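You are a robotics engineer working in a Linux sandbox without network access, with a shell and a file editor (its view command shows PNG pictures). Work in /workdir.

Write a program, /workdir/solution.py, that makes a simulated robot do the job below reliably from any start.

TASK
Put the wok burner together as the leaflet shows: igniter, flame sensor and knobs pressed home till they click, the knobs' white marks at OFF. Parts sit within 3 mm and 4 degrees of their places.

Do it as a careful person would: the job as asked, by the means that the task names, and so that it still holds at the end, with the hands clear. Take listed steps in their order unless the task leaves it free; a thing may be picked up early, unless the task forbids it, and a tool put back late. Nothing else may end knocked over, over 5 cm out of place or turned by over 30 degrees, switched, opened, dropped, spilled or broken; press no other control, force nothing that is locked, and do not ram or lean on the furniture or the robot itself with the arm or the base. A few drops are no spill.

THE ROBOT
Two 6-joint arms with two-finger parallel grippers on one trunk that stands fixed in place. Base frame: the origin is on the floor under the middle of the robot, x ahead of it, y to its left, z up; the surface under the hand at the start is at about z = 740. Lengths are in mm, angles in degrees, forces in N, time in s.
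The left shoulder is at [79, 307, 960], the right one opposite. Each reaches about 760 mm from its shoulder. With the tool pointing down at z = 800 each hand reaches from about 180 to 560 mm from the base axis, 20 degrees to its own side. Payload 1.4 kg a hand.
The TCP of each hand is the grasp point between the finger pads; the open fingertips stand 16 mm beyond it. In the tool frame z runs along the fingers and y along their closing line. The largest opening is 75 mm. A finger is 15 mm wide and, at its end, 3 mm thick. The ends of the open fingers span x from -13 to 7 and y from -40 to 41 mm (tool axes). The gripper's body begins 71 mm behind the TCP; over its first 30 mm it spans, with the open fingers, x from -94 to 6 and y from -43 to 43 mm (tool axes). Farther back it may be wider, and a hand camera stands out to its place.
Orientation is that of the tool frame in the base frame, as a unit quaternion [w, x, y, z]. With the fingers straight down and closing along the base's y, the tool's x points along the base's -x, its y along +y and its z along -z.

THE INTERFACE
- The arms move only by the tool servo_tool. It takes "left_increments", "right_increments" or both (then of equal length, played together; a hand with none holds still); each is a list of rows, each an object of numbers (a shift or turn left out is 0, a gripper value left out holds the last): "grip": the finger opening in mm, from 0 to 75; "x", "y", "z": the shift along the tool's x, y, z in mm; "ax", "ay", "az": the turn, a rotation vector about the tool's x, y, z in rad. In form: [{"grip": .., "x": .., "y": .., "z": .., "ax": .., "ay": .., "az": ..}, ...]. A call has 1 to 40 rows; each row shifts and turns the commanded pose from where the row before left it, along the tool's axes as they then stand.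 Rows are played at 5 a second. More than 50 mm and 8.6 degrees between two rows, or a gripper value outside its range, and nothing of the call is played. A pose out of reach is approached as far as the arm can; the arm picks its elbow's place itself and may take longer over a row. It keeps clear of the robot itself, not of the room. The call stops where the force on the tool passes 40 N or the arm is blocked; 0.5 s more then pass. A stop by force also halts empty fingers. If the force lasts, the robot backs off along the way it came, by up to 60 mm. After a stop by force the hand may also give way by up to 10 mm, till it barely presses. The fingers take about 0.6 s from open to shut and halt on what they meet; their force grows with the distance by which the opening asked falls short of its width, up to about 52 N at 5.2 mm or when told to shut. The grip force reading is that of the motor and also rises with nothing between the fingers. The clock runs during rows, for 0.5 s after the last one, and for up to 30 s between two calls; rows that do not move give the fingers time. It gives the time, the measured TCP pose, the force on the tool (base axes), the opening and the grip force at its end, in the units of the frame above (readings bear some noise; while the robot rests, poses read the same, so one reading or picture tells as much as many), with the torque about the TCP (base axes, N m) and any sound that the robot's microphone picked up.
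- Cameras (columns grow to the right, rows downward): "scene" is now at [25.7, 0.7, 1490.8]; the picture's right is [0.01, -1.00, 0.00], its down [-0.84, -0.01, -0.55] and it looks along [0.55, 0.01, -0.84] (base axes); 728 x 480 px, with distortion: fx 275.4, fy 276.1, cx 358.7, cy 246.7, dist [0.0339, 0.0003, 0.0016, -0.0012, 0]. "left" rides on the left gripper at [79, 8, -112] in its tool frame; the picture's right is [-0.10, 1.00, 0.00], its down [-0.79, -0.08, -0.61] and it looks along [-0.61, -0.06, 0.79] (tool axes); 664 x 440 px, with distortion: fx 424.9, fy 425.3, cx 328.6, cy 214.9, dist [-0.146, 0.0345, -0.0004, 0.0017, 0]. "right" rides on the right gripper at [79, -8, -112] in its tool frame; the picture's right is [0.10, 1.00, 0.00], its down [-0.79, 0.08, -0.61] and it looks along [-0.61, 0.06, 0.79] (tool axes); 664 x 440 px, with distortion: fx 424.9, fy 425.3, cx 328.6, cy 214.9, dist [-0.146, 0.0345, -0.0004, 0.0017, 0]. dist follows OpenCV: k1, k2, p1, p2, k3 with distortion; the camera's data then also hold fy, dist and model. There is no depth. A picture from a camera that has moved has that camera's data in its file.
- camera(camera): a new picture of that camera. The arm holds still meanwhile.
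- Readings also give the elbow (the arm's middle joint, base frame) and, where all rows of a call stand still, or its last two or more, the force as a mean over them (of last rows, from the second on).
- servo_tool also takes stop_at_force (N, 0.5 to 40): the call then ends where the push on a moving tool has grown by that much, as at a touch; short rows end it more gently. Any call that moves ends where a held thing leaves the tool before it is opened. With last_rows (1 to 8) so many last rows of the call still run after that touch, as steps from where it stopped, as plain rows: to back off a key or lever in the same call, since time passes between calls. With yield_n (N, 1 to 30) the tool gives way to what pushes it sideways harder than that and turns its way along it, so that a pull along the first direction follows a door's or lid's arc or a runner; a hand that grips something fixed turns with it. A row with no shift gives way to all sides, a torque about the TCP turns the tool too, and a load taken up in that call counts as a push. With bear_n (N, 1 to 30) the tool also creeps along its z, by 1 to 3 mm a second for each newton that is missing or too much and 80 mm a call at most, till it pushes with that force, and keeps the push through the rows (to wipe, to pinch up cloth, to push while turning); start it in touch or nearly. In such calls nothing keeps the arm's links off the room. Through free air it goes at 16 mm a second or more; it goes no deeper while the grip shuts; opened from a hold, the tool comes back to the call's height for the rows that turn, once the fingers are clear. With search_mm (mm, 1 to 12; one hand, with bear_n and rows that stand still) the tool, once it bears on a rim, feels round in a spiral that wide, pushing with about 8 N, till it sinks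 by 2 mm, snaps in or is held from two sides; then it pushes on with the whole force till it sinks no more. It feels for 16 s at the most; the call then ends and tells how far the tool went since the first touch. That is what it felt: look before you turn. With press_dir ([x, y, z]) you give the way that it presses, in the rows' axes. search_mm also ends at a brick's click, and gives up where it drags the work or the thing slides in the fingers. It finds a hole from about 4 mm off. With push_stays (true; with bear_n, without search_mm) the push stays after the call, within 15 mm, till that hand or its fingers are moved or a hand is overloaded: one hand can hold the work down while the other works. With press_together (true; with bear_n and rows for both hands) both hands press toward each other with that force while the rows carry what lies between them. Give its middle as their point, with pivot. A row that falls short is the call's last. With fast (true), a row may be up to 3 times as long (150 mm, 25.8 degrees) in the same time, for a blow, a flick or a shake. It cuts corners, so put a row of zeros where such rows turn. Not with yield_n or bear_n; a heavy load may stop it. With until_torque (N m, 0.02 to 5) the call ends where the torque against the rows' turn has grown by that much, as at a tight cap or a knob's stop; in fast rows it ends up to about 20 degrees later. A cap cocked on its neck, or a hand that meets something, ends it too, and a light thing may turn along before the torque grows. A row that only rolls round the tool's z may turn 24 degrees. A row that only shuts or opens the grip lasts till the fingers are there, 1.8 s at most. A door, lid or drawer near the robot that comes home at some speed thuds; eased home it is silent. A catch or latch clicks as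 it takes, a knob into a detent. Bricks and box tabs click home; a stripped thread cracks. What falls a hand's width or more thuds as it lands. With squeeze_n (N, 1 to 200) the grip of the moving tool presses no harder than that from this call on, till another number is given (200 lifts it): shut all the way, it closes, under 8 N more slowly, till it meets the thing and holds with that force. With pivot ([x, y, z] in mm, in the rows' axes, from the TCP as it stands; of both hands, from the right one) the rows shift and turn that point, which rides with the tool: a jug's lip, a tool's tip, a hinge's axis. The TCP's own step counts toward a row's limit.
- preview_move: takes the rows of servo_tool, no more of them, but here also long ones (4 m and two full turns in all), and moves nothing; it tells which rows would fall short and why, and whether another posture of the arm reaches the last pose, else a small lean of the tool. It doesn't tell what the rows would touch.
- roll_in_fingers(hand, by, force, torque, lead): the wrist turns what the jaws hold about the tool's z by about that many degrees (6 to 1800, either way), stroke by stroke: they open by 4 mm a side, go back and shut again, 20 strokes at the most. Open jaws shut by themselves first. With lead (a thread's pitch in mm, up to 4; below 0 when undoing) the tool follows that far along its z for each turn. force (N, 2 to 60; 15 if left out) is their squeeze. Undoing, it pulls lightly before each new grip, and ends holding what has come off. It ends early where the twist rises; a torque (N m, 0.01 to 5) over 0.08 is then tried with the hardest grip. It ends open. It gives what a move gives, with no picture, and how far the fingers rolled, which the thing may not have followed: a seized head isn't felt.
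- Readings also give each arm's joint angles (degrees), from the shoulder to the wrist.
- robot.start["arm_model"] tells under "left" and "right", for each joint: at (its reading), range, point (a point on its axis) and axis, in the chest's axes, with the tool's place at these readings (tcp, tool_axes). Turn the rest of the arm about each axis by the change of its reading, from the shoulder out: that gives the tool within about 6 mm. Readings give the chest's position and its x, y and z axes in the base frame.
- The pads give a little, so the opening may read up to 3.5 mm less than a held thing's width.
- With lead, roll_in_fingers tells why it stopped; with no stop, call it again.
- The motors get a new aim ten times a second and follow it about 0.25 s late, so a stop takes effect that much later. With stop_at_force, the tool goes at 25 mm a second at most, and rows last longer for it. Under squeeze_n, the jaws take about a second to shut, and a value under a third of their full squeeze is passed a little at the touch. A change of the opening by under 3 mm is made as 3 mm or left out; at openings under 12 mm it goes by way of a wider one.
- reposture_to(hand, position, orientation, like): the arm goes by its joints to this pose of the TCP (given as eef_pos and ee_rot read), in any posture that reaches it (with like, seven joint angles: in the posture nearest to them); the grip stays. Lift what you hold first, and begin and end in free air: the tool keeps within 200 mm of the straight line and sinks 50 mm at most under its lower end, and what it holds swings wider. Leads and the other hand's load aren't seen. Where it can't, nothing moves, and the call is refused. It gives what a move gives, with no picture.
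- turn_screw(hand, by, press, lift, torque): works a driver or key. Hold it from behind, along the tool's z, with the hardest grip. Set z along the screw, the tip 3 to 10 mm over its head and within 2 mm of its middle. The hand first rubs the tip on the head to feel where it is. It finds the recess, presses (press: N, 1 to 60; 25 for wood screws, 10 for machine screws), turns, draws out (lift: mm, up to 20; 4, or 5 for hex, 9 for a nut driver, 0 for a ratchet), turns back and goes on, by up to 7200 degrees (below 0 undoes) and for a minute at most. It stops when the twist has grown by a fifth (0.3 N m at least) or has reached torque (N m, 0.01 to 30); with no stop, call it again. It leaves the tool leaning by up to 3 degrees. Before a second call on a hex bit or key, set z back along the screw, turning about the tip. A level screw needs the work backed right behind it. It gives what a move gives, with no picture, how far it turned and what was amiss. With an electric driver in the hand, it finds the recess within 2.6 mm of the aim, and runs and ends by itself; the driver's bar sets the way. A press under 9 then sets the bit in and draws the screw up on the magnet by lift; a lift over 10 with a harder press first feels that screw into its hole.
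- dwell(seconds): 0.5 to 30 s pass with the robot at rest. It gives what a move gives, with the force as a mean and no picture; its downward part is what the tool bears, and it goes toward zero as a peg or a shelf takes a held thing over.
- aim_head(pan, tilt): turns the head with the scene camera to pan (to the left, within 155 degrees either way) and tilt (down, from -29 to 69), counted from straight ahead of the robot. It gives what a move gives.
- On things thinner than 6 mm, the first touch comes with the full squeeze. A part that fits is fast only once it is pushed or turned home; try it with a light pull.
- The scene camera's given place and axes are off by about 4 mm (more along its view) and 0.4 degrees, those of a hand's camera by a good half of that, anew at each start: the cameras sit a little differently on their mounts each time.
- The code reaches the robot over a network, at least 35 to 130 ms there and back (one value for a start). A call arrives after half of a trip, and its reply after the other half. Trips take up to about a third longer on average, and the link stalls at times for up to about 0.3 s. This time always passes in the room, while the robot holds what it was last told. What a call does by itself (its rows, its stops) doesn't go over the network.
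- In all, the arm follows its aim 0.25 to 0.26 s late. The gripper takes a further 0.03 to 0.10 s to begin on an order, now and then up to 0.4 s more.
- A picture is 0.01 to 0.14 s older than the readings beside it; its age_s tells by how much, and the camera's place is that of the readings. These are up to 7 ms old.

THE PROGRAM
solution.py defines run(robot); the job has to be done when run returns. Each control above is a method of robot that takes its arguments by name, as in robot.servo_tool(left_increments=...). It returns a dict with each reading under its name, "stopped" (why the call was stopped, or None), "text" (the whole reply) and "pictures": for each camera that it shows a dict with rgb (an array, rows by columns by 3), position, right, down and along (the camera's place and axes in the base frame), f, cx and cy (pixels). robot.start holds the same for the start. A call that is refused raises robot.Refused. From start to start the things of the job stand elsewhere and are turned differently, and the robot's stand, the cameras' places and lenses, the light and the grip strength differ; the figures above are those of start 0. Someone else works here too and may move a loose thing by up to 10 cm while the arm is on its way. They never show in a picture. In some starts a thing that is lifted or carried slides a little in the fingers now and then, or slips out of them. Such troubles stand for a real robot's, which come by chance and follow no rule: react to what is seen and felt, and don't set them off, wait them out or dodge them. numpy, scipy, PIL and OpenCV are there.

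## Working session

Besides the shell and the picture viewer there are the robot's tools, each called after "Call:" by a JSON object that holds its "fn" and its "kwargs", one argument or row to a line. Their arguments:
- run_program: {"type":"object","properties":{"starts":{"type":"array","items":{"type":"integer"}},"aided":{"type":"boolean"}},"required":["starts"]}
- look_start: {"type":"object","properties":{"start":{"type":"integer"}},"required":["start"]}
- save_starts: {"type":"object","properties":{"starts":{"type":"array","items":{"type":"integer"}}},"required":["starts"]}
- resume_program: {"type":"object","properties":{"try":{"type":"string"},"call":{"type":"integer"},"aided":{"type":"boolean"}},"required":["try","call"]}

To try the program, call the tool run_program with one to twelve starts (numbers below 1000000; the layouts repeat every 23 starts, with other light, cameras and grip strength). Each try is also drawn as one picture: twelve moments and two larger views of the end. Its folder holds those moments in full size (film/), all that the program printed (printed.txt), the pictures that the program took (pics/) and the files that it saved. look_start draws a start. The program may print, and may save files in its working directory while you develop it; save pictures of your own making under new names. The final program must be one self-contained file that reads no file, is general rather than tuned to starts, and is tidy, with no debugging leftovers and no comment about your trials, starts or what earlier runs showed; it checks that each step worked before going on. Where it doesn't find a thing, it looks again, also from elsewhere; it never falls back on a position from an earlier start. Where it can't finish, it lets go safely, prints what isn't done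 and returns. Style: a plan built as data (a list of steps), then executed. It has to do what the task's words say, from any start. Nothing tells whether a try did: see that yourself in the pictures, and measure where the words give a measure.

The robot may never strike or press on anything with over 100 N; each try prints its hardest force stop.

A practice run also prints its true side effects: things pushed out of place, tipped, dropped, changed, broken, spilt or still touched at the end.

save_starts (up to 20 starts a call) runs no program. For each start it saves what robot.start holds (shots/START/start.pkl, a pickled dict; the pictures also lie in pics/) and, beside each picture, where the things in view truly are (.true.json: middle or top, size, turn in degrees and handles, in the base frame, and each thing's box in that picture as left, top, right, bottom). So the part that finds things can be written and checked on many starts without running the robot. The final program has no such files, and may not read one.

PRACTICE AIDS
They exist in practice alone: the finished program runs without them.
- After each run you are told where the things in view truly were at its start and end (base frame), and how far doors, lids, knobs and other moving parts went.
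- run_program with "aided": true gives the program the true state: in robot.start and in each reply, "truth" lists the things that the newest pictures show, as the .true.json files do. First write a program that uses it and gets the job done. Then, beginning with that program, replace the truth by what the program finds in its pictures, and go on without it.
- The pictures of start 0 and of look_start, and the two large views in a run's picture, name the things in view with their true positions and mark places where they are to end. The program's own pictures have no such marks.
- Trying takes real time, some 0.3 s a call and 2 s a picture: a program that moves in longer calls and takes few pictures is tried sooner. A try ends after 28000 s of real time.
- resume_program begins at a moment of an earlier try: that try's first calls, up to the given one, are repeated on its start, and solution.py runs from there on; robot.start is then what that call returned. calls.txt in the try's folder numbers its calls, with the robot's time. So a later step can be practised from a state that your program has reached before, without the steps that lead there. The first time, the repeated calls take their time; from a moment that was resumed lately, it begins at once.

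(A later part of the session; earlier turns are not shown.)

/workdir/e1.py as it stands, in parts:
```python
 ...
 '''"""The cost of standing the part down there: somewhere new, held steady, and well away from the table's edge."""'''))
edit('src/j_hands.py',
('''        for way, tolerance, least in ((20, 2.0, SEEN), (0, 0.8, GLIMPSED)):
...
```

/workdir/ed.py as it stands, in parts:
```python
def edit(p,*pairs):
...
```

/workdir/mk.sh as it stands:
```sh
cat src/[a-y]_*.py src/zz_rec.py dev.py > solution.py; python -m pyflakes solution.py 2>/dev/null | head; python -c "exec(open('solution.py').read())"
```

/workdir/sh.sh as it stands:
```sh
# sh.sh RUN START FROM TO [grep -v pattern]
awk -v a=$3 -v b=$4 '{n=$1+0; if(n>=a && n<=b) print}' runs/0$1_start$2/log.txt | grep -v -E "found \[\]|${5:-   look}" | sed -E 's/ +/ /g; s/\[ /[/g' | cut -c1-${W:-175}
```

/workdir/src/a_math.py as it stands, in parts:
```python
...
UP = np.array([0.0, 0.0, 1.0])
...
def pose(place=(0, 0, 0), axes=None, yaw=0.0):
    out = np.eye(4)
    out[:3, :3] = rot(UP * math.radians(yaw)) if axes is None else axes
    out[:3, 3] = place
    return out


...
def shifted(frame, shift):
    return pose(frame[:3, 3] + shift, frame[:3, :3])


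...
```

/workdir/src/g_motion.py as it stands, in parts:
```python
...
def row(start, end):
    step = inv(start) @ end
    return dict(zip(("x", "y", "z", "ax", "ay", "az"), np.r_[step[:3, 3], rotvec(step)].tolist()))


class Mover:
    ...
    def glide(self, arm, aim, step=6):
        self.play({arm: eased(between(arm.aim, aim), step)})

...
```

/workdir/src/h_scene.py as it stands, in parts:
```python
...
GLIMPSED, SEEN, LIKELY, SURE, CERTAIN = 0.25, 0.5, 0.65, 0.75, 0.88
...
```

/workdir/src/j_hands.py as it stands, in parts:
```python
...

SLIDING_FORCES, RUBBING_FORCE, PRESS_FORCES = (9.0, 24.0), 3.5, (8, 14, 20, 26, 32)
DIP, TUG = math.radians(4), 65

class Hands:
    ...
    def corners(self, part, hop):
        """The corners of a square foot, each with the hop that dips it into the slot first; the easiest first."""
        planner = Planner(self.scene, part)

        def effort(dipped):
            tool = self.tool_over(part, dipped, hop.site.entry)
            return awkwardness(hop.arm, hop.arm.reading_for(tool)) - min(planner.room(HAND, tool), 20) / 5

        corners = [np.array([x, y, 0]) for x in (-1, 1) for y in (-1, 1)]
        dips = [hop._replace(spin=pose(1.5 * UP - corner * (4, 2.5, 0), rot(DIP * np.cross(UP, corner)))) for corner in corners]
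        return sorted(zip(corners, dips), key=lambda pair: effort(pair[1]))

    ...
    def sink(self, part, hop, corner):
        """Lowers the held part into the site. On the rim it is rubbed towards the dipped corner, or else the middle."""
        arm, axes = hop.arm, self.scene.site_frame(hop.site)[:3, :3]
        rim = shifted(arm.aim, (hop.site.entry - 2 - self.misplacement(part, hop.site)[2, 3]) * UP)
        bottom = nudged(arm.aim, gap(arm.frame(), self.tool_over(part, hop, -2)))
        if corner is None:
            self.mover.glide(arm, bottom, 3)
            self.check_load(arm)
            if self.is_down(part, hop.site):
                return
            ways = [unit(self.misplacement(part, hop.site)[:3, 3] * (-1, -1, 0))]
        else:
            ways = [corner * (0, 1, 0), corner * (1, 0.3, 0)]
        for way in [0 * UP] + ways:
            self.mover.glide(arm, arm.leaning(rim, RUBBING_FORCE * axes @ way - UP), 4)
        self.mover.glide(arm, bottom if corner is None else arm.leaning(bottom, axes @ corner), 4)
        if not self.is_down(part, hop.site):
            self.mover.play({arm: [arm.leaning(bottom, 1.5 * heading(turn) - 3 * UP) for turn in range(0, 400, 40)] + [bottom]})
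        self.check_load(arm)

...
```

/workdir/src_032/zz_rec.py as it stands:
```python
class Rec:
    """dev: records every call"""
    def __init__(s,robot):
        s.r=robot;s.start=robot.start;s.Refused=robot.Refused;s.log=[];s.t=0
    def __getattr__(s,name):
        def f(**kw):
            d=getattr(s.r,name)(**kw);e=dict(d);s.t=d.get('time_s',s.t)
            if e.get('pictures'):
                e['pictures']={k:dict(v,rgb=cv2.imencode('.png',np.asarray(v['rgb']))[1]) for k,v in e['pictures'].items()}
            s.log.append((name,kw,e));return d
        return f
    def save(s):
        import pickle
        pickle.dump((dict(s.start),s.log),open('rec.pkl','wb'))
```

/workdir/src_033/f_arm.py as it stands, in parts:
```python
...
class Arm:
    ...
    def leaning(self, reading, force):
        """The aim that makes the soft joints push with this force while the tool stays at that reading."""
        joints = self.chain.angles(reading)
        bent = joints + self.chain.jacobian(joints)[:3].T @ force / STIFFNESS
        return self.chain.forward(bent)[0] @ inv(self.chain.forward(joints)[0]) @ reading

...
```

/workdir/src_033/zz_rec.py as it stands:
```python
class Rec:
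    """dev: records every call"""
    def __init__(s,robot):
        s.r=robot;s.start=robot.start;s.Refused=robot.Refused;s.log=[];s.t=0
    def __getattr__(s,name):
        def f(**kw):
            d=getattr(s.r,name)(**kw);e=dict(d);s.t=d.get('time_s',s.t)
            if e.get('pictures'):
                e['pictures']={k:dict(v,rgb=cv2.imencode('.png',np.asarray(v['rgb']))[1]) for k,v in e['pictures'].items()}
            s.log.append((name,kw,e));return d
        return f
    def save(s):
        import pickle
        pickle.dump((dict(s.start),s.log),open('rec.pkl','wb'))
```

Call:
{"fn": "run_program", "kwargs": {
  "starts": [113,111,88],
  "aided": true
}}

```text
start 113: the program ran to its end; ended at 2118 s after 1270 calls; force stops 0; side effects: none; picture: runs/034_start113/film.png
truly, at the start (base frame, mm): wok burner base middle [649.0, 108.0, 783.0], turned -86.0 degrees; burner body middle [580.0, 358.0, 762.0], turned -89.0 degrees; outer crown middle [420.0, 356.0, 752.0], turned -89.0 degrees; outer cap ring middle [498.0, 480.0, 750.0], turned -89.0 degrees; inner crown middle [608.0, 493.0, 758.0], turned -89.0 degrees; inner cap middle [383.0, 490.0, 751.0], turned -89.0 degrees; pan support middle [452.0, -149.0, 777.0], turned -92.0 degrees; pan support middle [447.0, -269.0, 777.0], turned -92.0 degrees; pan support middle [527.0, -152.0, 777.0], turned -92.0 degrees; pan support middle [522.0, -272.0, 777.0], turned -92.0 degrees; igniter pin middle [382.0, -144.0, 765.0], turned -92.0 degrees; flame sensor middle [378.0, -244.0, 765.0], turned -92.0 degrees; gas knob middle [694.0, -167.0, 755.0], turned -69.0 degrees; gas knob middle [614.0, -249.0, 759.0], turned -124.0 degrees; burner parts tray middle [494.0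, 412.0, 745.0], turned -89.0 degrees; burner parts tray middle [485.0, -208.0, 750.0], turned -92.0 degrees
truly, at the end (base frame, mm): wok burner base middle [647.0, 109.0, 783.0], turned -85.0 degrees; burner body middle [676.0, 112.0, 828.0], turned -115.0 degrees; outer crown middle [676.0, 112.0, 834.0], turned -127.0 degrees; outer cap ring middle [675.0, 112.0, 842.0], turned -141.0 degrees; inner crown middle [675.0, 112.0, 840.0], turned -160.0 degrees; inner cap middle [675.0, 112.0, 854.0], turned -145.0 degrees; pan support middle [613.0, 165.0, 843.0], turned 140.0 degrees; pan support middle [740.0, 59.0, 843.0], turned -39.0 degrees; pan support middle [624.0, 48.0, 843.0], turned -130.0 degrees; pan support middle [729.0, 176.0, 843.0], turned 49.0 degrees; igniter pin middle [670.0, 184.0, 831.0], turned -72.0 degrees; flame sensor middle [684.0, 40.0, 831.0], turned -88.0 degrees; gas knob middle [543.0, 44.0, 829.0], turned -83.0 degrees; gas knob middle [532.0, 154.0, 829.0], turned -83.0 degrees; burner parts tray middle [484.0, -208.0, 750.0], turned -92.0 degrees; burner parts tray middle [494.0, 412.0, 745.0], turned -89.0 degrees
1269 The burner is put together.

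start 111: the program ran to its end; ended at 2267 s after 1319 calls; force stops 0; side effects: none; picture: runs/034_start111/film.png
truly, at the start (base frame, mm): wok burner base middle [637.0, 97.0, 783.0], turned -82.0 degrees; burner body middle [575.0, 351.0, 762.0], turned -91.0 degrees; outer crown middle [415.0, 353.0, 752.0], turned -91.0 degrees; outer cap ring middle [497.0, 475.0, 750.0], turned -91.0 degrees; inner crown middle [607.0, 485.0, 758.0], turned -91.0 degrees; inner cap middle [382.0, 489.0, 751.0], turned -91.0 degrees; pan support middle [460.0, -147.0, 777.0], turned -90.0 degrees; pan support middle [460.0, -267.0, 777.0], turned -90.0 degrees; pan support middle [535.0, -147.0, 777.0], turned -90.0 degrees; pan support middle [535.0, -267.0, 777.0], turned -90.0 degrees; igniter pin middle [390.0, -145.0, 765.0], turned -90.0 degrees; flame sensor middle [390.0, -245.0, 765.0], turned -90.0 degrees; gas knob middle [697.0, -158.0, 755.0], turned -21.0 degrees; gas knob middle [619.0, -193.0, 759.0], turned 107.0 degrees; burner parts tray middle [495.0, -205.0, 750.0], turned -90.0 degrees; burner parts tray middle [491.0, 407.0, 745.0], turned -91.0 degrees
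truly, at the end (base frame, mm): wok burner base middle [633.0, 103.0, 783.0], turned -80.0 degrees; burner body middle [662.0, 108.0, 828.0], turned -112.0 degrees; outer crown middle [661.0, 108.0, 834.0], turned -107.0 degrees; outer cap ring middle [660.0, 109.0, 842.0], turned -144.0 degrees; inner crown middle [661.0, 108.0, 840.0], turned -172.0 degrees; inner cap middle [661.0, 109.0, 854.0], turned -142.0 degrees; pan support middle [709.0, 176.0, 843.0], turned 53.0 degrees; pan support middle [594.0, 155.0, 843.0], turned 144.0 degrees; pan support middle [614.0, 41.0, 843.0], turned -125.0 degrees; pan support middle [729.0, 61.0, 843.0], turned -34.0 degrees; igniter pin middle [650.0, 179.0, 831.0], turned -51.0 degrees; flame sensor middle [675.0, 37.0, 831.0], turned -51.0 degrees; gas knob middle [534.0, 30.0, 829.0], turned -80.0 degrees; gas knob middle [515.0, 138.0, 829.0], turned -79.0 degrees; burner parts tray middle [495.0, -205.0, 750.0], turned -90.0 degrees; burner parts tray middle [491.0, 407.0, 745.0], turned -91.0 degrees
1152 Trying to fit the knob: it does not seem to be where it was.
1318 The burner is put together.

start 88: the program ran to its end; ended at 2264 s after 1421 calls; force stops 0; side effects: none; picture: runs/034_start88/film.png
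truly, at the start (base frame, mm): wok burner base middle [637.0, 97.0, 783.0], turned -82.0 degrees; burner body middle [575.0, 350.0, 762.0], turned -91.0 degrees; outer crown middle [415.0, 353.0, 752.0], turned -91.0 degrees; outer cap ring middle [497.0, 475.0, 750.0], turned -91.0 degrees; inner crown middle [607.0, 485.0, 758.0], turned -91.0 degrees; inner cap middle [383.0, 488.0, 751.0], turned -91.0 degrees; pan support middle [460.0, -148.0, 777.0], turned -90.0 degrees; pan support middle [460.0, -268.0, 777.0], turned -90.0 degrees; pan support middle [535.0, -148.0, 777.0], turned -90.0 degrees; pan support middle [535.0, -268.0, 777.0], turned -90.0 degrees; igniter pin middle [390.0, -145.0, 765.0], turned -90.0 degrees; flame sensor middle [390.0, -245.0, 765.0], turned -90.0 degrees; gas knob middle [697.0, -158.0, 755.0], turned -21.0 degrees; gas knob middle [619.0, -193.0, 759.0], turned 106.0 degrees; burner parts tray middle [491.0, 407.0, 745.0], turned -91.0 degrees; burner parts tray middle [495.0, -205.0, 750.0], turned -90.0 degrees
truly, at the end (base frame, mm): wok burner base middle [634.0, 100.0, 783.0], turned -82.0 degrees; burner body middle [663.0, 104.0, 828.0], turned -114.0 degrees; outer crown middle [662.0, 105.0, 834.0], turned -113.0 degrees; outer cap ring middle [661.0, 105.0, 842.0], turned -126.0 degrees; inner crown middle [662.0, 104.0, 840.0], turned 174.0 degrees; inner cap middle [661.0, 103.0, 854.0], turned -144.0 degrees; pan support middle [597.0, 154.0, 843.0], turned 143.0 degrees; pan support middle [729.0, 55.0, 843.0], turned -36.0 degrees; pan support middle [712.0, 171.0, 843.0], turned 53.0 degrees; pan support middle [614.0, 38.0, 843.0], turned -127.0 degrees; igniter pin middle [653.0, 176.0, 831.0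], turned -54.0 degrees; flame sensor middle [674.0, 33.0, 831.0], turned -53.0 degrees; gas knob middle [533.0, 30.0, 829.0], turned -82.0 degrees; gas knob middle [517.0, 139.0, 829.0], turned -82.0 degrees; burner parts tray middle [494.0, -205.0, 750.0], turned -90.0 degrees; burner parts tray middle [491.0, 407.0, 745.0], turned -91.0 degrees
1222 Trying to fit the pan support: it does not go in.
1420 The burner is put together.
```

```bash
cd /workdir; grep -h TRIAL runs/034_*/log.txt | awk '{n[$4]++; ok[$4]+=$5; f[$4]+=$6} END{for(v in n) print v,n[v],ok[v],f[v]}'; grep TRIAL runs/034_*/log.txt | awk '$5==0' | sed 's/runs.034_start//; s/.log.txt//; s/  */ /g' | cut -c1-150 | sort -k4,4 | head -40; grep -h "look\|found" runs/034_start113/log.txt | head -14 | cut -c1-150
```

```text
A 30 24 21
B 30 27 26
C 30 26 25
D 30 27 26
111:645 1130 TRIAL A 0 0 l [ 74. 104.] [-1 -1] [ 3.9 2.2 21.8] [ 5.2 -2.9 21. ] [ 3.4 -0.4 20.6] [ 5.4 -2.6 20.1]
111:904 1546 TRIAL A 0 0 l [-74. -44.] [-1 -1] [ 4.6 2.2 16.2] [ 3.4 -10.2 16.6] [-23.4 -10.3 16.8] [-21.9 -10.5 16.7]
113:632 1100 TRIAL A 0 0 l [ 74. 104.] [-1 -1] [ 4.9 2.8 16.6] [ 4.1 -1.4 15.1] [-1.7 -0. 10.8] [-2.8 -5.4 2.1]
88:1130 1770 TRIAL A 0 0 r [ 74. -44.] [-1 -1] [ 6.7 2.7 11.4] [ 5.7 -19. 11. ] [-20.8 -7.3 14.1] [-20.8 -7.5 12.6]
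88:617 1027 TRIAL A 0 0 l [ 74. 104.] [-1 -1] [ 4.6 3.8 19. ] [ 4.8 -2.3 17.9] [ 0.9 0.3 17.9] [ 3.1 -1.7 17.5]
88:757 1239 TRIAL A 0 0 r [ 74. -44.] [-1 -1] [ 3.6 2.4 16.5] [ 2.5 -3.7 16.4] [-2.7 -2.4 16.2] [-2.9 -4.2 16.2]
113:591 1030 TRIAL B 0 0 l [ 74. 104.] [-1 -1] [ 1.7 4. 16.6] [ 1.2 -2.4 13.9] [-1.9 -0.1 9. ] [-2.7 -5.2 1.5]
88:1027 1623 TRIAL B 0 0 r [ 74. -44.] [-1 1] [ 4.9 -2.2 16.9] [ 3.3 3.5 14.2] [-9.7 3.1 8.6] [-17.2 3.4 6.5]
88:1117 1750 TRIAL B 0 0 r [ 74. -44.] [-1 -1] [ 8.3 3. 12.8] [ 6.9 -6.3 11.8] [-19.9 -5.6 9. ] [-17.1 -5.3 6. ]
113:620 1080 TRIAL C 0 0 l [ 74. 104.] [-1 -1] [ 3.8 3.3 17.1] [ 4.1 -2.8 14.6] [-1.8 0.1 11.6] [-3.5 -4.5 2.2]
113:751 1274 TRIAL C 0 0 r [ 74. -44.] [ 1 -1] [-4. 3.6 17.2] [-3.1 -3.9 17.3] [16.2 -2. 16.1] [12. -3.3 15.2]
88:1044 1648 TRIAL C 0 0 r [ 74. -44.] [-1 1] [ 5.2 -1.9 11.8] [ 6.2 2.4 11.2] [-19.4 3.3 11.1] [-18.4 3.3 5.5]
88:1096 1722 TRIAL C 0 0 r [ 74. -44.] [-1 -1] [ 4.3 2.9 13.8] [ 3. -4.9 11. ] [-15.5 -2.4 9.6] [-17.9 -4.1 6. ]
113:605 1055 TRIAL D 0 0 l [ 74. 104.] [-1 -1] [ 1.9 2.7 15.9] [ 1.9 -1.5 13.9] [-1.7 0.4 6.6] [-3.1 -4.6 1.2]
88:1065 1676 TRIAL D 0 0 r [ 74. -44.] [-1 1] [ 7.4 -3.9 12.6] [ 8. 2.9 12. ] [-18.7 3.3 11.8] [-17.8 3.4 5.8]
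88:1078 1698 TRIAL D 0 0 r [ 74. -44.] [-1 -1] [ 7.3 2.5 13.1] [ 6.1 -4.6 11.7] [-17.6 -4.2 10.2] [-17.1 -4.7 6.5]
  5   14    look l f0.96 
  5   14    found [('tray', [491.0, 427.0, 740.0], 0.88)]
  8   23    look r f0.52 
  8   23    found [('tray', [473.0, -188.0, 740.0], 0.9)]
 10   29    look r f0.96 tray0.62 tray0.92
 10   29    found [('base', [654.0, 108.0, 740.0], 0.81)]
 12   34    look r f0.96 tray0.62 tray0.91 base0.77
 15   43    look l f0.96 tray0.93 tray0.71 base0.96
 17   47    look l f0.90 tray0.78 base0.90
 17   47    found [('outwn', [440.0, 346.0, 744.0], 0.99), ('innap', [405.0, 483.0, 744.0], 0.98)]
 19   60    look l f0.94 tray0.96 base0.90 outwn0.97
 19   60    found [('burdy', [600.0, 345.0, 744.0], 0.97), ('outng', [521.0, 469.0, 744.0], 0.99)]
 21   72    look l f0.96 tray0.96 base0.88 outwn0.91 innap0.97 outng0.97 burdy0.96
 21   72    found [('innwn', [632.0, 480.0, 744.0], 0.97)]
```

```bash
cd /workdir; python ev.py 34 88 | cut -c1-250; W=175 bash sh.sh 34 88 985 1225 "look\|steer err\|sink [lr] \|^.* sink \[" | head -50
```

```text
034_start88 1421
985 1570 steer err [0.5 0.4 -0.8 0. 0.5 0. ] lag [4.5 0.9 10.5]
986 1570 look r f0.82 tray0.94 base0.90 outwn0.77 outng0.86 burdy0.84 panrt0.96 flaor0.63 panrt0.96 panrt0.89
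986 1570 load [36.1 -0.7 74.4] open 11.5 sc 0.89 off [5.3 -1.5 26.6] tilt 5.2 yaw -0.2 wt 5 TRUE [402 36 868] y-134 t6
994 1577 steer err [0.3 -0. 1.3 0.1 -0.1 0. ] lag [5.1 1.3 10.8]
995 1578 steer err [-0.2 -0.1 0.1 -0.1 0.2 0. ] lag [4.2 2. 10.9]
996 1578 look r f0.82 tray0.94 base0.91 outwn0.78 outng0.85 burdy0.85 panrt0.97 flaor0.61 panrt0.96 panrt0.89
996 1578 load [36.1 -0.7 74.4] open 11.5 sc 0.88 off [3.7 -2.6 26.8] tilt 5.4 yaw 0.1 wt 6 TRUE [402 38 868] y-133 t6
1006 1586 steer err [0.2 0.3 0.9 0.1 -0.1 0.1] lag [5.9 0.7 9. ]
1013 1601 TRIAL A 1 0 r [74. -44.] [-1 1] [3.4 -1.7 15.6] [3.9 2.9 15.7] [-7.7 3.4 12.9] [-9.5 4.2 6.3]
1015 1603 steer err [-0. -0.4 0.5 0. 0.1 -0.1] lag [5.2 -0.2 6.3]
1016 1603 look r f0.82 tray0.94 base0.88 outwn0.73 outng0.88 burdy0.84 panrt0.96 flaor0.64 panrt0.96 panrt0.88
1016 1603 load [36.1 0.6 74.4] open 11.5 sc 0.91 off [5.6 -3.9 26.8] tilt 9.0 yaw 0.3 wt 9 TRUE [402 38 867] y-133 t9
1020 1606 steer err [-0.1 -0.2 -0.6 0.1 -0.1 -0.3] lag [4.2 1. 7.1]
1027 1623 TRIAL B 0 0 r [74. -44.] [-1 1] [4.9 -2.2 16.9] [3.3 3.5 14.2] [-9.7 3.1 8.6] [-17.2 3.4 6.5]
1029 1626 steer err [0.6 -1. 0.2 -0. -0.1 0.2] lag [4.9 -1.1 6. ]
1030 1626 look r f0.82 tray0.94 base0.89 outwn0.75 outng0.87 burdy0.79 panrt0.96 flaor0.71 panrt0.96 panrt0.91
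1030 1626 load [36.5 1.6 73.9] open 11.5 sc 0.64 off [5.8 -4.6 27.6] tilt 9.1 yaw -0.3 wt 9 TRUE [395 31 868] y-131 t25
1037 1632 steer err [-0.2 0.4 -1. -0.1 0. 0. ] lag [4.1 -0. 7.1]
1044 1648 TRIAL C 0 0 r [74. -44.] [-1 1] [5.2 -1.9 11.8] [6.2 2.4 11.2] [-19.4 3.3 11.1] [-18.4 3.3 5.5]
1047 1651 steer err [-0.3 -0.5 1.2 -0. -0. -0.1] lag [5.5 -1.3 7.2]
1048 1651 look r f0.82 tray0.94 base0.91 outwn0.76 outng0.88 burdy0.89 panrt0.96 flaor0.58 panrt0.96 panrt0.64
1048 1651 load [37.4 2.3 73.2] open 11.5 sc 0.71 off [5.9 -2.7 25.3] tilt 6.3 yaw 0.1 wt 7 TRUE [395 30 866] y-132 t23
1058 1659 steer err [0.9 -0.2 -0.4 0. 0. -0.2] lag [5.1 1.2 9.9]
1065 1676 TRIAL D 0 0 r [74. -44.] [-1 1] [7.4 -3.9 12.6] [8. 2.9 12. ] [-18.7 3.3 11.8] [-17.8 3.4 5.8]
1069 1680 steer err [1. -1.1 -0.7 -0.1 -0.1 -0.1] lag [6.1 -1. 10.5]
1070 1680 look r f0.82 tray0.91 base0.90 outwn0.76 outng0.90 burdy0.87 panrt0.97 flaor0.81 panrt0.95 panrt0.71
1070 1680 load [38.5 2.8 72.3] open 11.5 sc 0.79 off [6.3 -0.1 26.6] tilt 5.8 yaw 0.0 wt 6 TRUE [394 32 866] y-134 t21
1071 1681 steer err [-0.2 -0. -0.6 -0.3 0.2 -0. ] lag [6.1 -1.1 9.9]
1078 1698 TRIAL D 0 0 r [74. -44.] [-1 -1] [7.3 2.5 13.1] [6.1 -4.6 11.7] [-17.6 -4.2 10.2] [-17.1 -4.7 6.5]
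1081 1700 steer err [-0.5 -0.9 1.2 0.1 -0. 0.1] lag [3. -1.3 8. ]
1082 1700 look r f0.82 tray0.89 tray0.80 base0.89 outwn0.71 outng0.89 burdy0.81 panrt0.96 flaor0.75 panrt0.95 panrt0.79
1082 1700 load [39.2 2.5 71.7] open 11.5 sc 0.51 off [5.2 1.9 25.6] tilt 9.0 yaw -0.5 wt 9 TRUE [397 33 864] y-136 t23
1089 1706 steer err [-0.5 -0.2 -0.8 -0.1 0.1 -0. ] lag [5.4 -1.2 4.2]
1096 1722 TRIAL C 0 0 r [74. -44.] [-1 -1] [4.3 2.9 13.8] [3. -4.9 11. ] [-15.5 -2.4 9.6] [-17.9 -4.1 6. ]
1099 1725 steer err [-0.3 -1. 2.8 0.2 -0.2 0.1] lag [3.9 -1.8 8.3]
1100 1725 look r f0.82 tray0.89 base0.90 outwn0.76 outng0.86 burdy0.90 panrt0.96 flaor0.72 panrt0.95 panrt0.51
1100 1725 load [39.9 2.4 71.2] open 11.5 sc 0.65 off [5.4 0.6 24. ] tilt 9.1 yaw -0.4 wt 9 TRUE [395 32 863] y-136 t27
1110 1733 steer err [-0.4 1.3 3.8 0.6 -0.2 -0.1] lag [4.3 -0.3 9.4]
1117 1750 TRIAL B 0 0 r [74. -44.] [-1 -1] [8.3 3. 12.8] [6.9 -6.3 11.8] [-19.9 -5.6 9. ] [-17.1 -5.3 6. ]
1120 1752 steer err [0. -0.9 2.4 -0.1 0.1 -0. ] lag [4. -1.1 9.4]
1121 1752 look r f0.82 tray0.92 base0.88 outwn0.70 outng0.90 burdy0.84 panrt0.97 flaor0.82 panrt0.96 panrt0.65 panrt0.83
1121 1752 load [40.4 2. 70.8] open 11.5 sc 0.45 off [4.7 2.4 23. ] tilt 5.9 yaw -0.1 wt 6 TRUE [396 28 863] y-135 t28
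1123 1754 steer err [0.1 0.1 -1.2 0.2 -0.1 -0. ] lag [3.8 -0.3 7.9]
1130 1770 TRIAL A 0 0 r [74. -44.] [-1 -1] [6.7 2.7 11.4] [5.7 -19. 11. ] [-20.8 -7.3 14.1] [-20.8 -7.5 12.6]
1133 1773 look l f0.95 tray0.94 tray0.87 base0.94 outwn0.88 outng0.67 burdy0.86 panrt0.91 igner0.83 knoob0.83 panrt0.78 panrt0.45 panrt0.76
1134 1773 look r f0.82 tray0.95 base0.90 outwn0.69 innap0.55 outng0.78 burdy0.73 panrt0.97 flaor0.69 panrt0.96 panrt0.45
1134 1773 load [59.8 -0.1 51.9] open 11.5 sc 0.48 off [33. 0.4 78.5] tilt 30.8 yaw -1.3 wt 31 TRUE [388 27 905] y-135 t32
1137 1780 steer err [-0. 0.7 -0.1 -0.2 0.1 0.1] lag [9.7 5.8 16.4]
1138 1780 look r f0.82 tray0.93 base0.85 outwn0.88 outng0.79 burdy0.89 panrt0.87 flaor0.88 panrt0.67 panrt0.48
1138 1780 load [59.8 -0.2 51.5] open 11.5 sc 0.71 off [5.4 2.3 24.9] tilt 5.5 yaw 0.3 wt 6 TRUE [401 37 866] y-133 t6
```

```bash
cd /workdir; python - <<'EOF'
from ed import edit
edit('src/j_hands.py',
('(9.0, 24.0), 3.5, (8,','(9.0, 24.0), 4.0, (8,'),
('DIP, TUG = math.radians(4), 65','DIP, TUG = math.radians(5), 65'),
('pose(1.5 * UP - corner * (4, 2.5, 0)','pose(1.8 * UP - corner * (4, 2.5, 0)'),
('''            self.mover.glide(arm, arm.leaning(rim, RUBBING_FORCE * axes @ way - UP), 4)
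''','''            self.mover.glide(arm, arm.leaning(shifted(rim, 3 * axes @ way), RUBBING_FORCE * axes @ way - 2.5 * UP), 4)
'''))
EOF
W=175 bash sh.sh 34 111 1125 1200 "steer err" | head -40
```

```text
1129 1914 sink None
1130 1915 sink r lag [-1.4 1.3 1.9] F [-1.5 -0.7 2.3] off [-0.7 -1. -1.1] tilt 0.5 yaw 0.2 TRUE [465 -8 825] y-150 t0
1131 1915 look r f0.80 base0.72 outwn0.84 panrt0.64 knoob0.64
1131 1915 load [4.9 0.3 20.1] open 39.5 sc 0.91 off [-0.5 -1.2 -0.8] tilt 0.7 yaw 0.2 wt 0 TRUE [465 -8 825] y-150 t0
1131 1915 put -> None [-0.5 -1.2 -0.8] tilt 0.7 yaw 0.2
1136 1921 look r f0.45 base0.81 outwn0.83 innap0.87 burdy0.79 outng0.68 panrt0.81 panrt0.93 knoob0.93 panrt0.81
1136 1921 released [-1.6 -1.2 -1.6] tilt 1.3 yaw -0.1 TRUE [466 -8 825] y-149 t0
1136 1921 TAKE knoob [473. -16. 809.] left w 13 lean 20 last [-55. -110. 74.] cost 9
1141 1942 look l f0.93 tray0.96 base0.83 outng0.78 flaor0.74 panrt0.94 knoob0.43 panrt0.94
1146 1948 look l f0.93 tray0.87 base0.79 flaor0.69 panrt0.72 knoob0.46 panrt0.93
1146 1948 released [-1.6 -1.2 -1.6] tilt 1.3 yaw -0.1 TRUE [466 -8 825] y-149 t0
1150 1962 look r f0.91 tray0.86 tray0.74 base0.88 outwn0.79 innap0.33 burdy0.89 outng0.80 innwn0.80 igner0.61 panrt0.92 flaor0.71 panrt0.65 panrt0.94 knoob0.82 panrt0.95
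1152 1968 look r f0.35 tray0.71 base0.86 outwn0.76 burdy0.79 outng0.61 panrt0.82 panrt0.71 knoob0.89 panrt0.95
1152 1968 !! Trying to fit the knob: it does not seem to be where it was.
1153 1972 TAKE knoob [473. -19. 810.] left w 13 lean 20 last [-55. -110. 74.] cost 16
1156 1990 look l f0.93 tray0.96 base0.81 outng0.72 flaor0.73 panrt0.93 knoob0.84 panrt0.94
1158 1993 look l f0.93 tray0.94 base0.91 outng0.86 flaor0.80 panrt0.91 knoob0.82 panrt0.93
1162 1997 look l f0.93 tray0.94 base0.93 outng0.86 flaor0.71 panrt0.83 knoob0.83 panrt0.91
1162 1997 held: opening 13.0 vs plan [0.3 -0.8 0.9] tilt 0.5 yaw 0.6
1165 2005 look l f0.93 tray0.87 tray0.92 base0.91 outwn0.80 burdy0.82 outng0.82 panrt0.82 panrt0.93 panrt0.85 knoob0.83
1165 2005 load [7.3 -0.2 30.4] open 13.0 sc 0.79 off [6.9 -3.1 66.6] tilt 0.2 yaw -0.2 wt 0 TRUE [317 143 895] y-88 t1
1168 2010 look l f0.93 tray0.78 base0.91 outwn0.92 burdy0.88 outng0.92 panrt0.85 flaor0.80 panrt0.91 knoob0.79
1168 2010 load [7.3 -0.4 30.6] open 13.0 sc 0.92 off [-2.1 -0.6 18.2] tilt 0.2 yaw 0.0 wt 0 TRUE [319 153 847] y-88 t1
1170 2012 sink None
1171 2015 sink l lag [1. 5.5 -2.1] F [-0.8 0.9 2.2] off [0.3 0.6 1.2] tilt 0.4 yaw 0.1 TRUE [320 150 830] y-88 t1
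1172 2015 look l f0.93 tray0.41 base0.90 outwn0.88 burdy0.78 panrt0.85 knoob0.92
1172 2015 load [7.2 -0.4 30.7] open 13.0 sc 0.91 off [0.3 0.6 1.3] tilt 0.6 yaw 0.2 wt 0 TRUE [320 150 830] y-88 t1
1173 2017 press l lag [-14.6 9.5 -14.1] F [-0.8 2.1 9.3] off [0.9 -0.8 0.7] tilt 0.9 yaw 0.5 TRUE [320 150 830] y-87 t1
1174 2018 HEARD snap
1174 2018 press l lag [-26. 14.5 -21.6] F [-1.2 3.6 14.1] off [0. -0.8 -0.7] tilt 1.1 yaw 0.7 TRUE [320 151 829] y-87 t1
1175 2020 put -> None [0.5 0.2 0.1] tilt 1.3 yaw 0.9
1180 2026 look l f0.40 tray0.87 tray0.90 base0.87 outwn0.90 burdy0.80 outng0.68 panrt0.85 panrt0.87 knoob0.87
1180 2026 released [-0.1 0.2 -0. ] tilt 0.5 yaw 1.6 TRUE [320 151 829] y-87 t0
1184 2037 look r f0.61 tray0.95 base0.70
1186 2045 look r f0.51 tray0.94
1186 2045 found [('knoob', [695.0, -177.0, 740.0], 0.94)]
1186 2045 TAKE knoob [695. -177. 740.] right w 42 lean 45 stop [108. 30. 70.] cost 23
1189 2064 look r f0.85 tray0.90 knoob0.91
1191 2067 look r f0.90 tray0.90 knoob0.94
```

```bash
cd /workdir; cat kn.py; python kn.py 31 32 33 34 2>&1 | cut -c1-200 | tail -40; bash mk.sh
```

```text
# python kn.py RUN...: knob yaw, estimate against truth, at the last release of each knob hop
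import re,sys,glob,pickle
for run in sys.argv[1:]:
  for f in sorted(glob.glob(f'runs/0{run}_start*/log.txt')):
    log=pickle.load(open(f.replace('log.txt','rec.pkl'),'rb'))[1]
    take=None;out=[]
    for l in open(f):
        if 'TAKE' in l: take=l if 'knoob' in l else None;loads=[]
        if take and ' load ' in l: loads.append(re.search(r'yaw (\S+)',l)[1])
        if take and 'held:' in l: held=re.search(r'opening (\S+)',l)[1]
        if take and 'released' in l and 'TRUE' in l and ' last ' in take:
            n=int(l.split()[0]);b=[t['yaw'] for _,_,e in log[:n][-30:] for t in e.get('truth') or [] if 'base' in t['name']][-1]
            print(f.split('/')[1][-2:],n,re.search(r'(left|right) w (\d+) lean (\S+)',take)[0],held,'est',loads[-3:],'rel',re.search(r'yaw (\S+)',l)[1],'true',int(re.search(r' y(-?\d+) t',l)[1])-b)
Traceback (most recent call last):
  File "/workdir/kn.py", line 13, in <module>
    print(f.split('/')[1][-2:],n,re.search(r'(left|right) w (\d+) lean (\S+)',take)[0],held,'est',loads[-3:],'rel',re.search(r'yaw (\S+)',l)[1],'true',int(re.search(r' y(-?\d+) t',l)[1])-b)
                                                                                       ^^^^
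NameError: name 'held' is not defined. Did you mean: 'help'?
```

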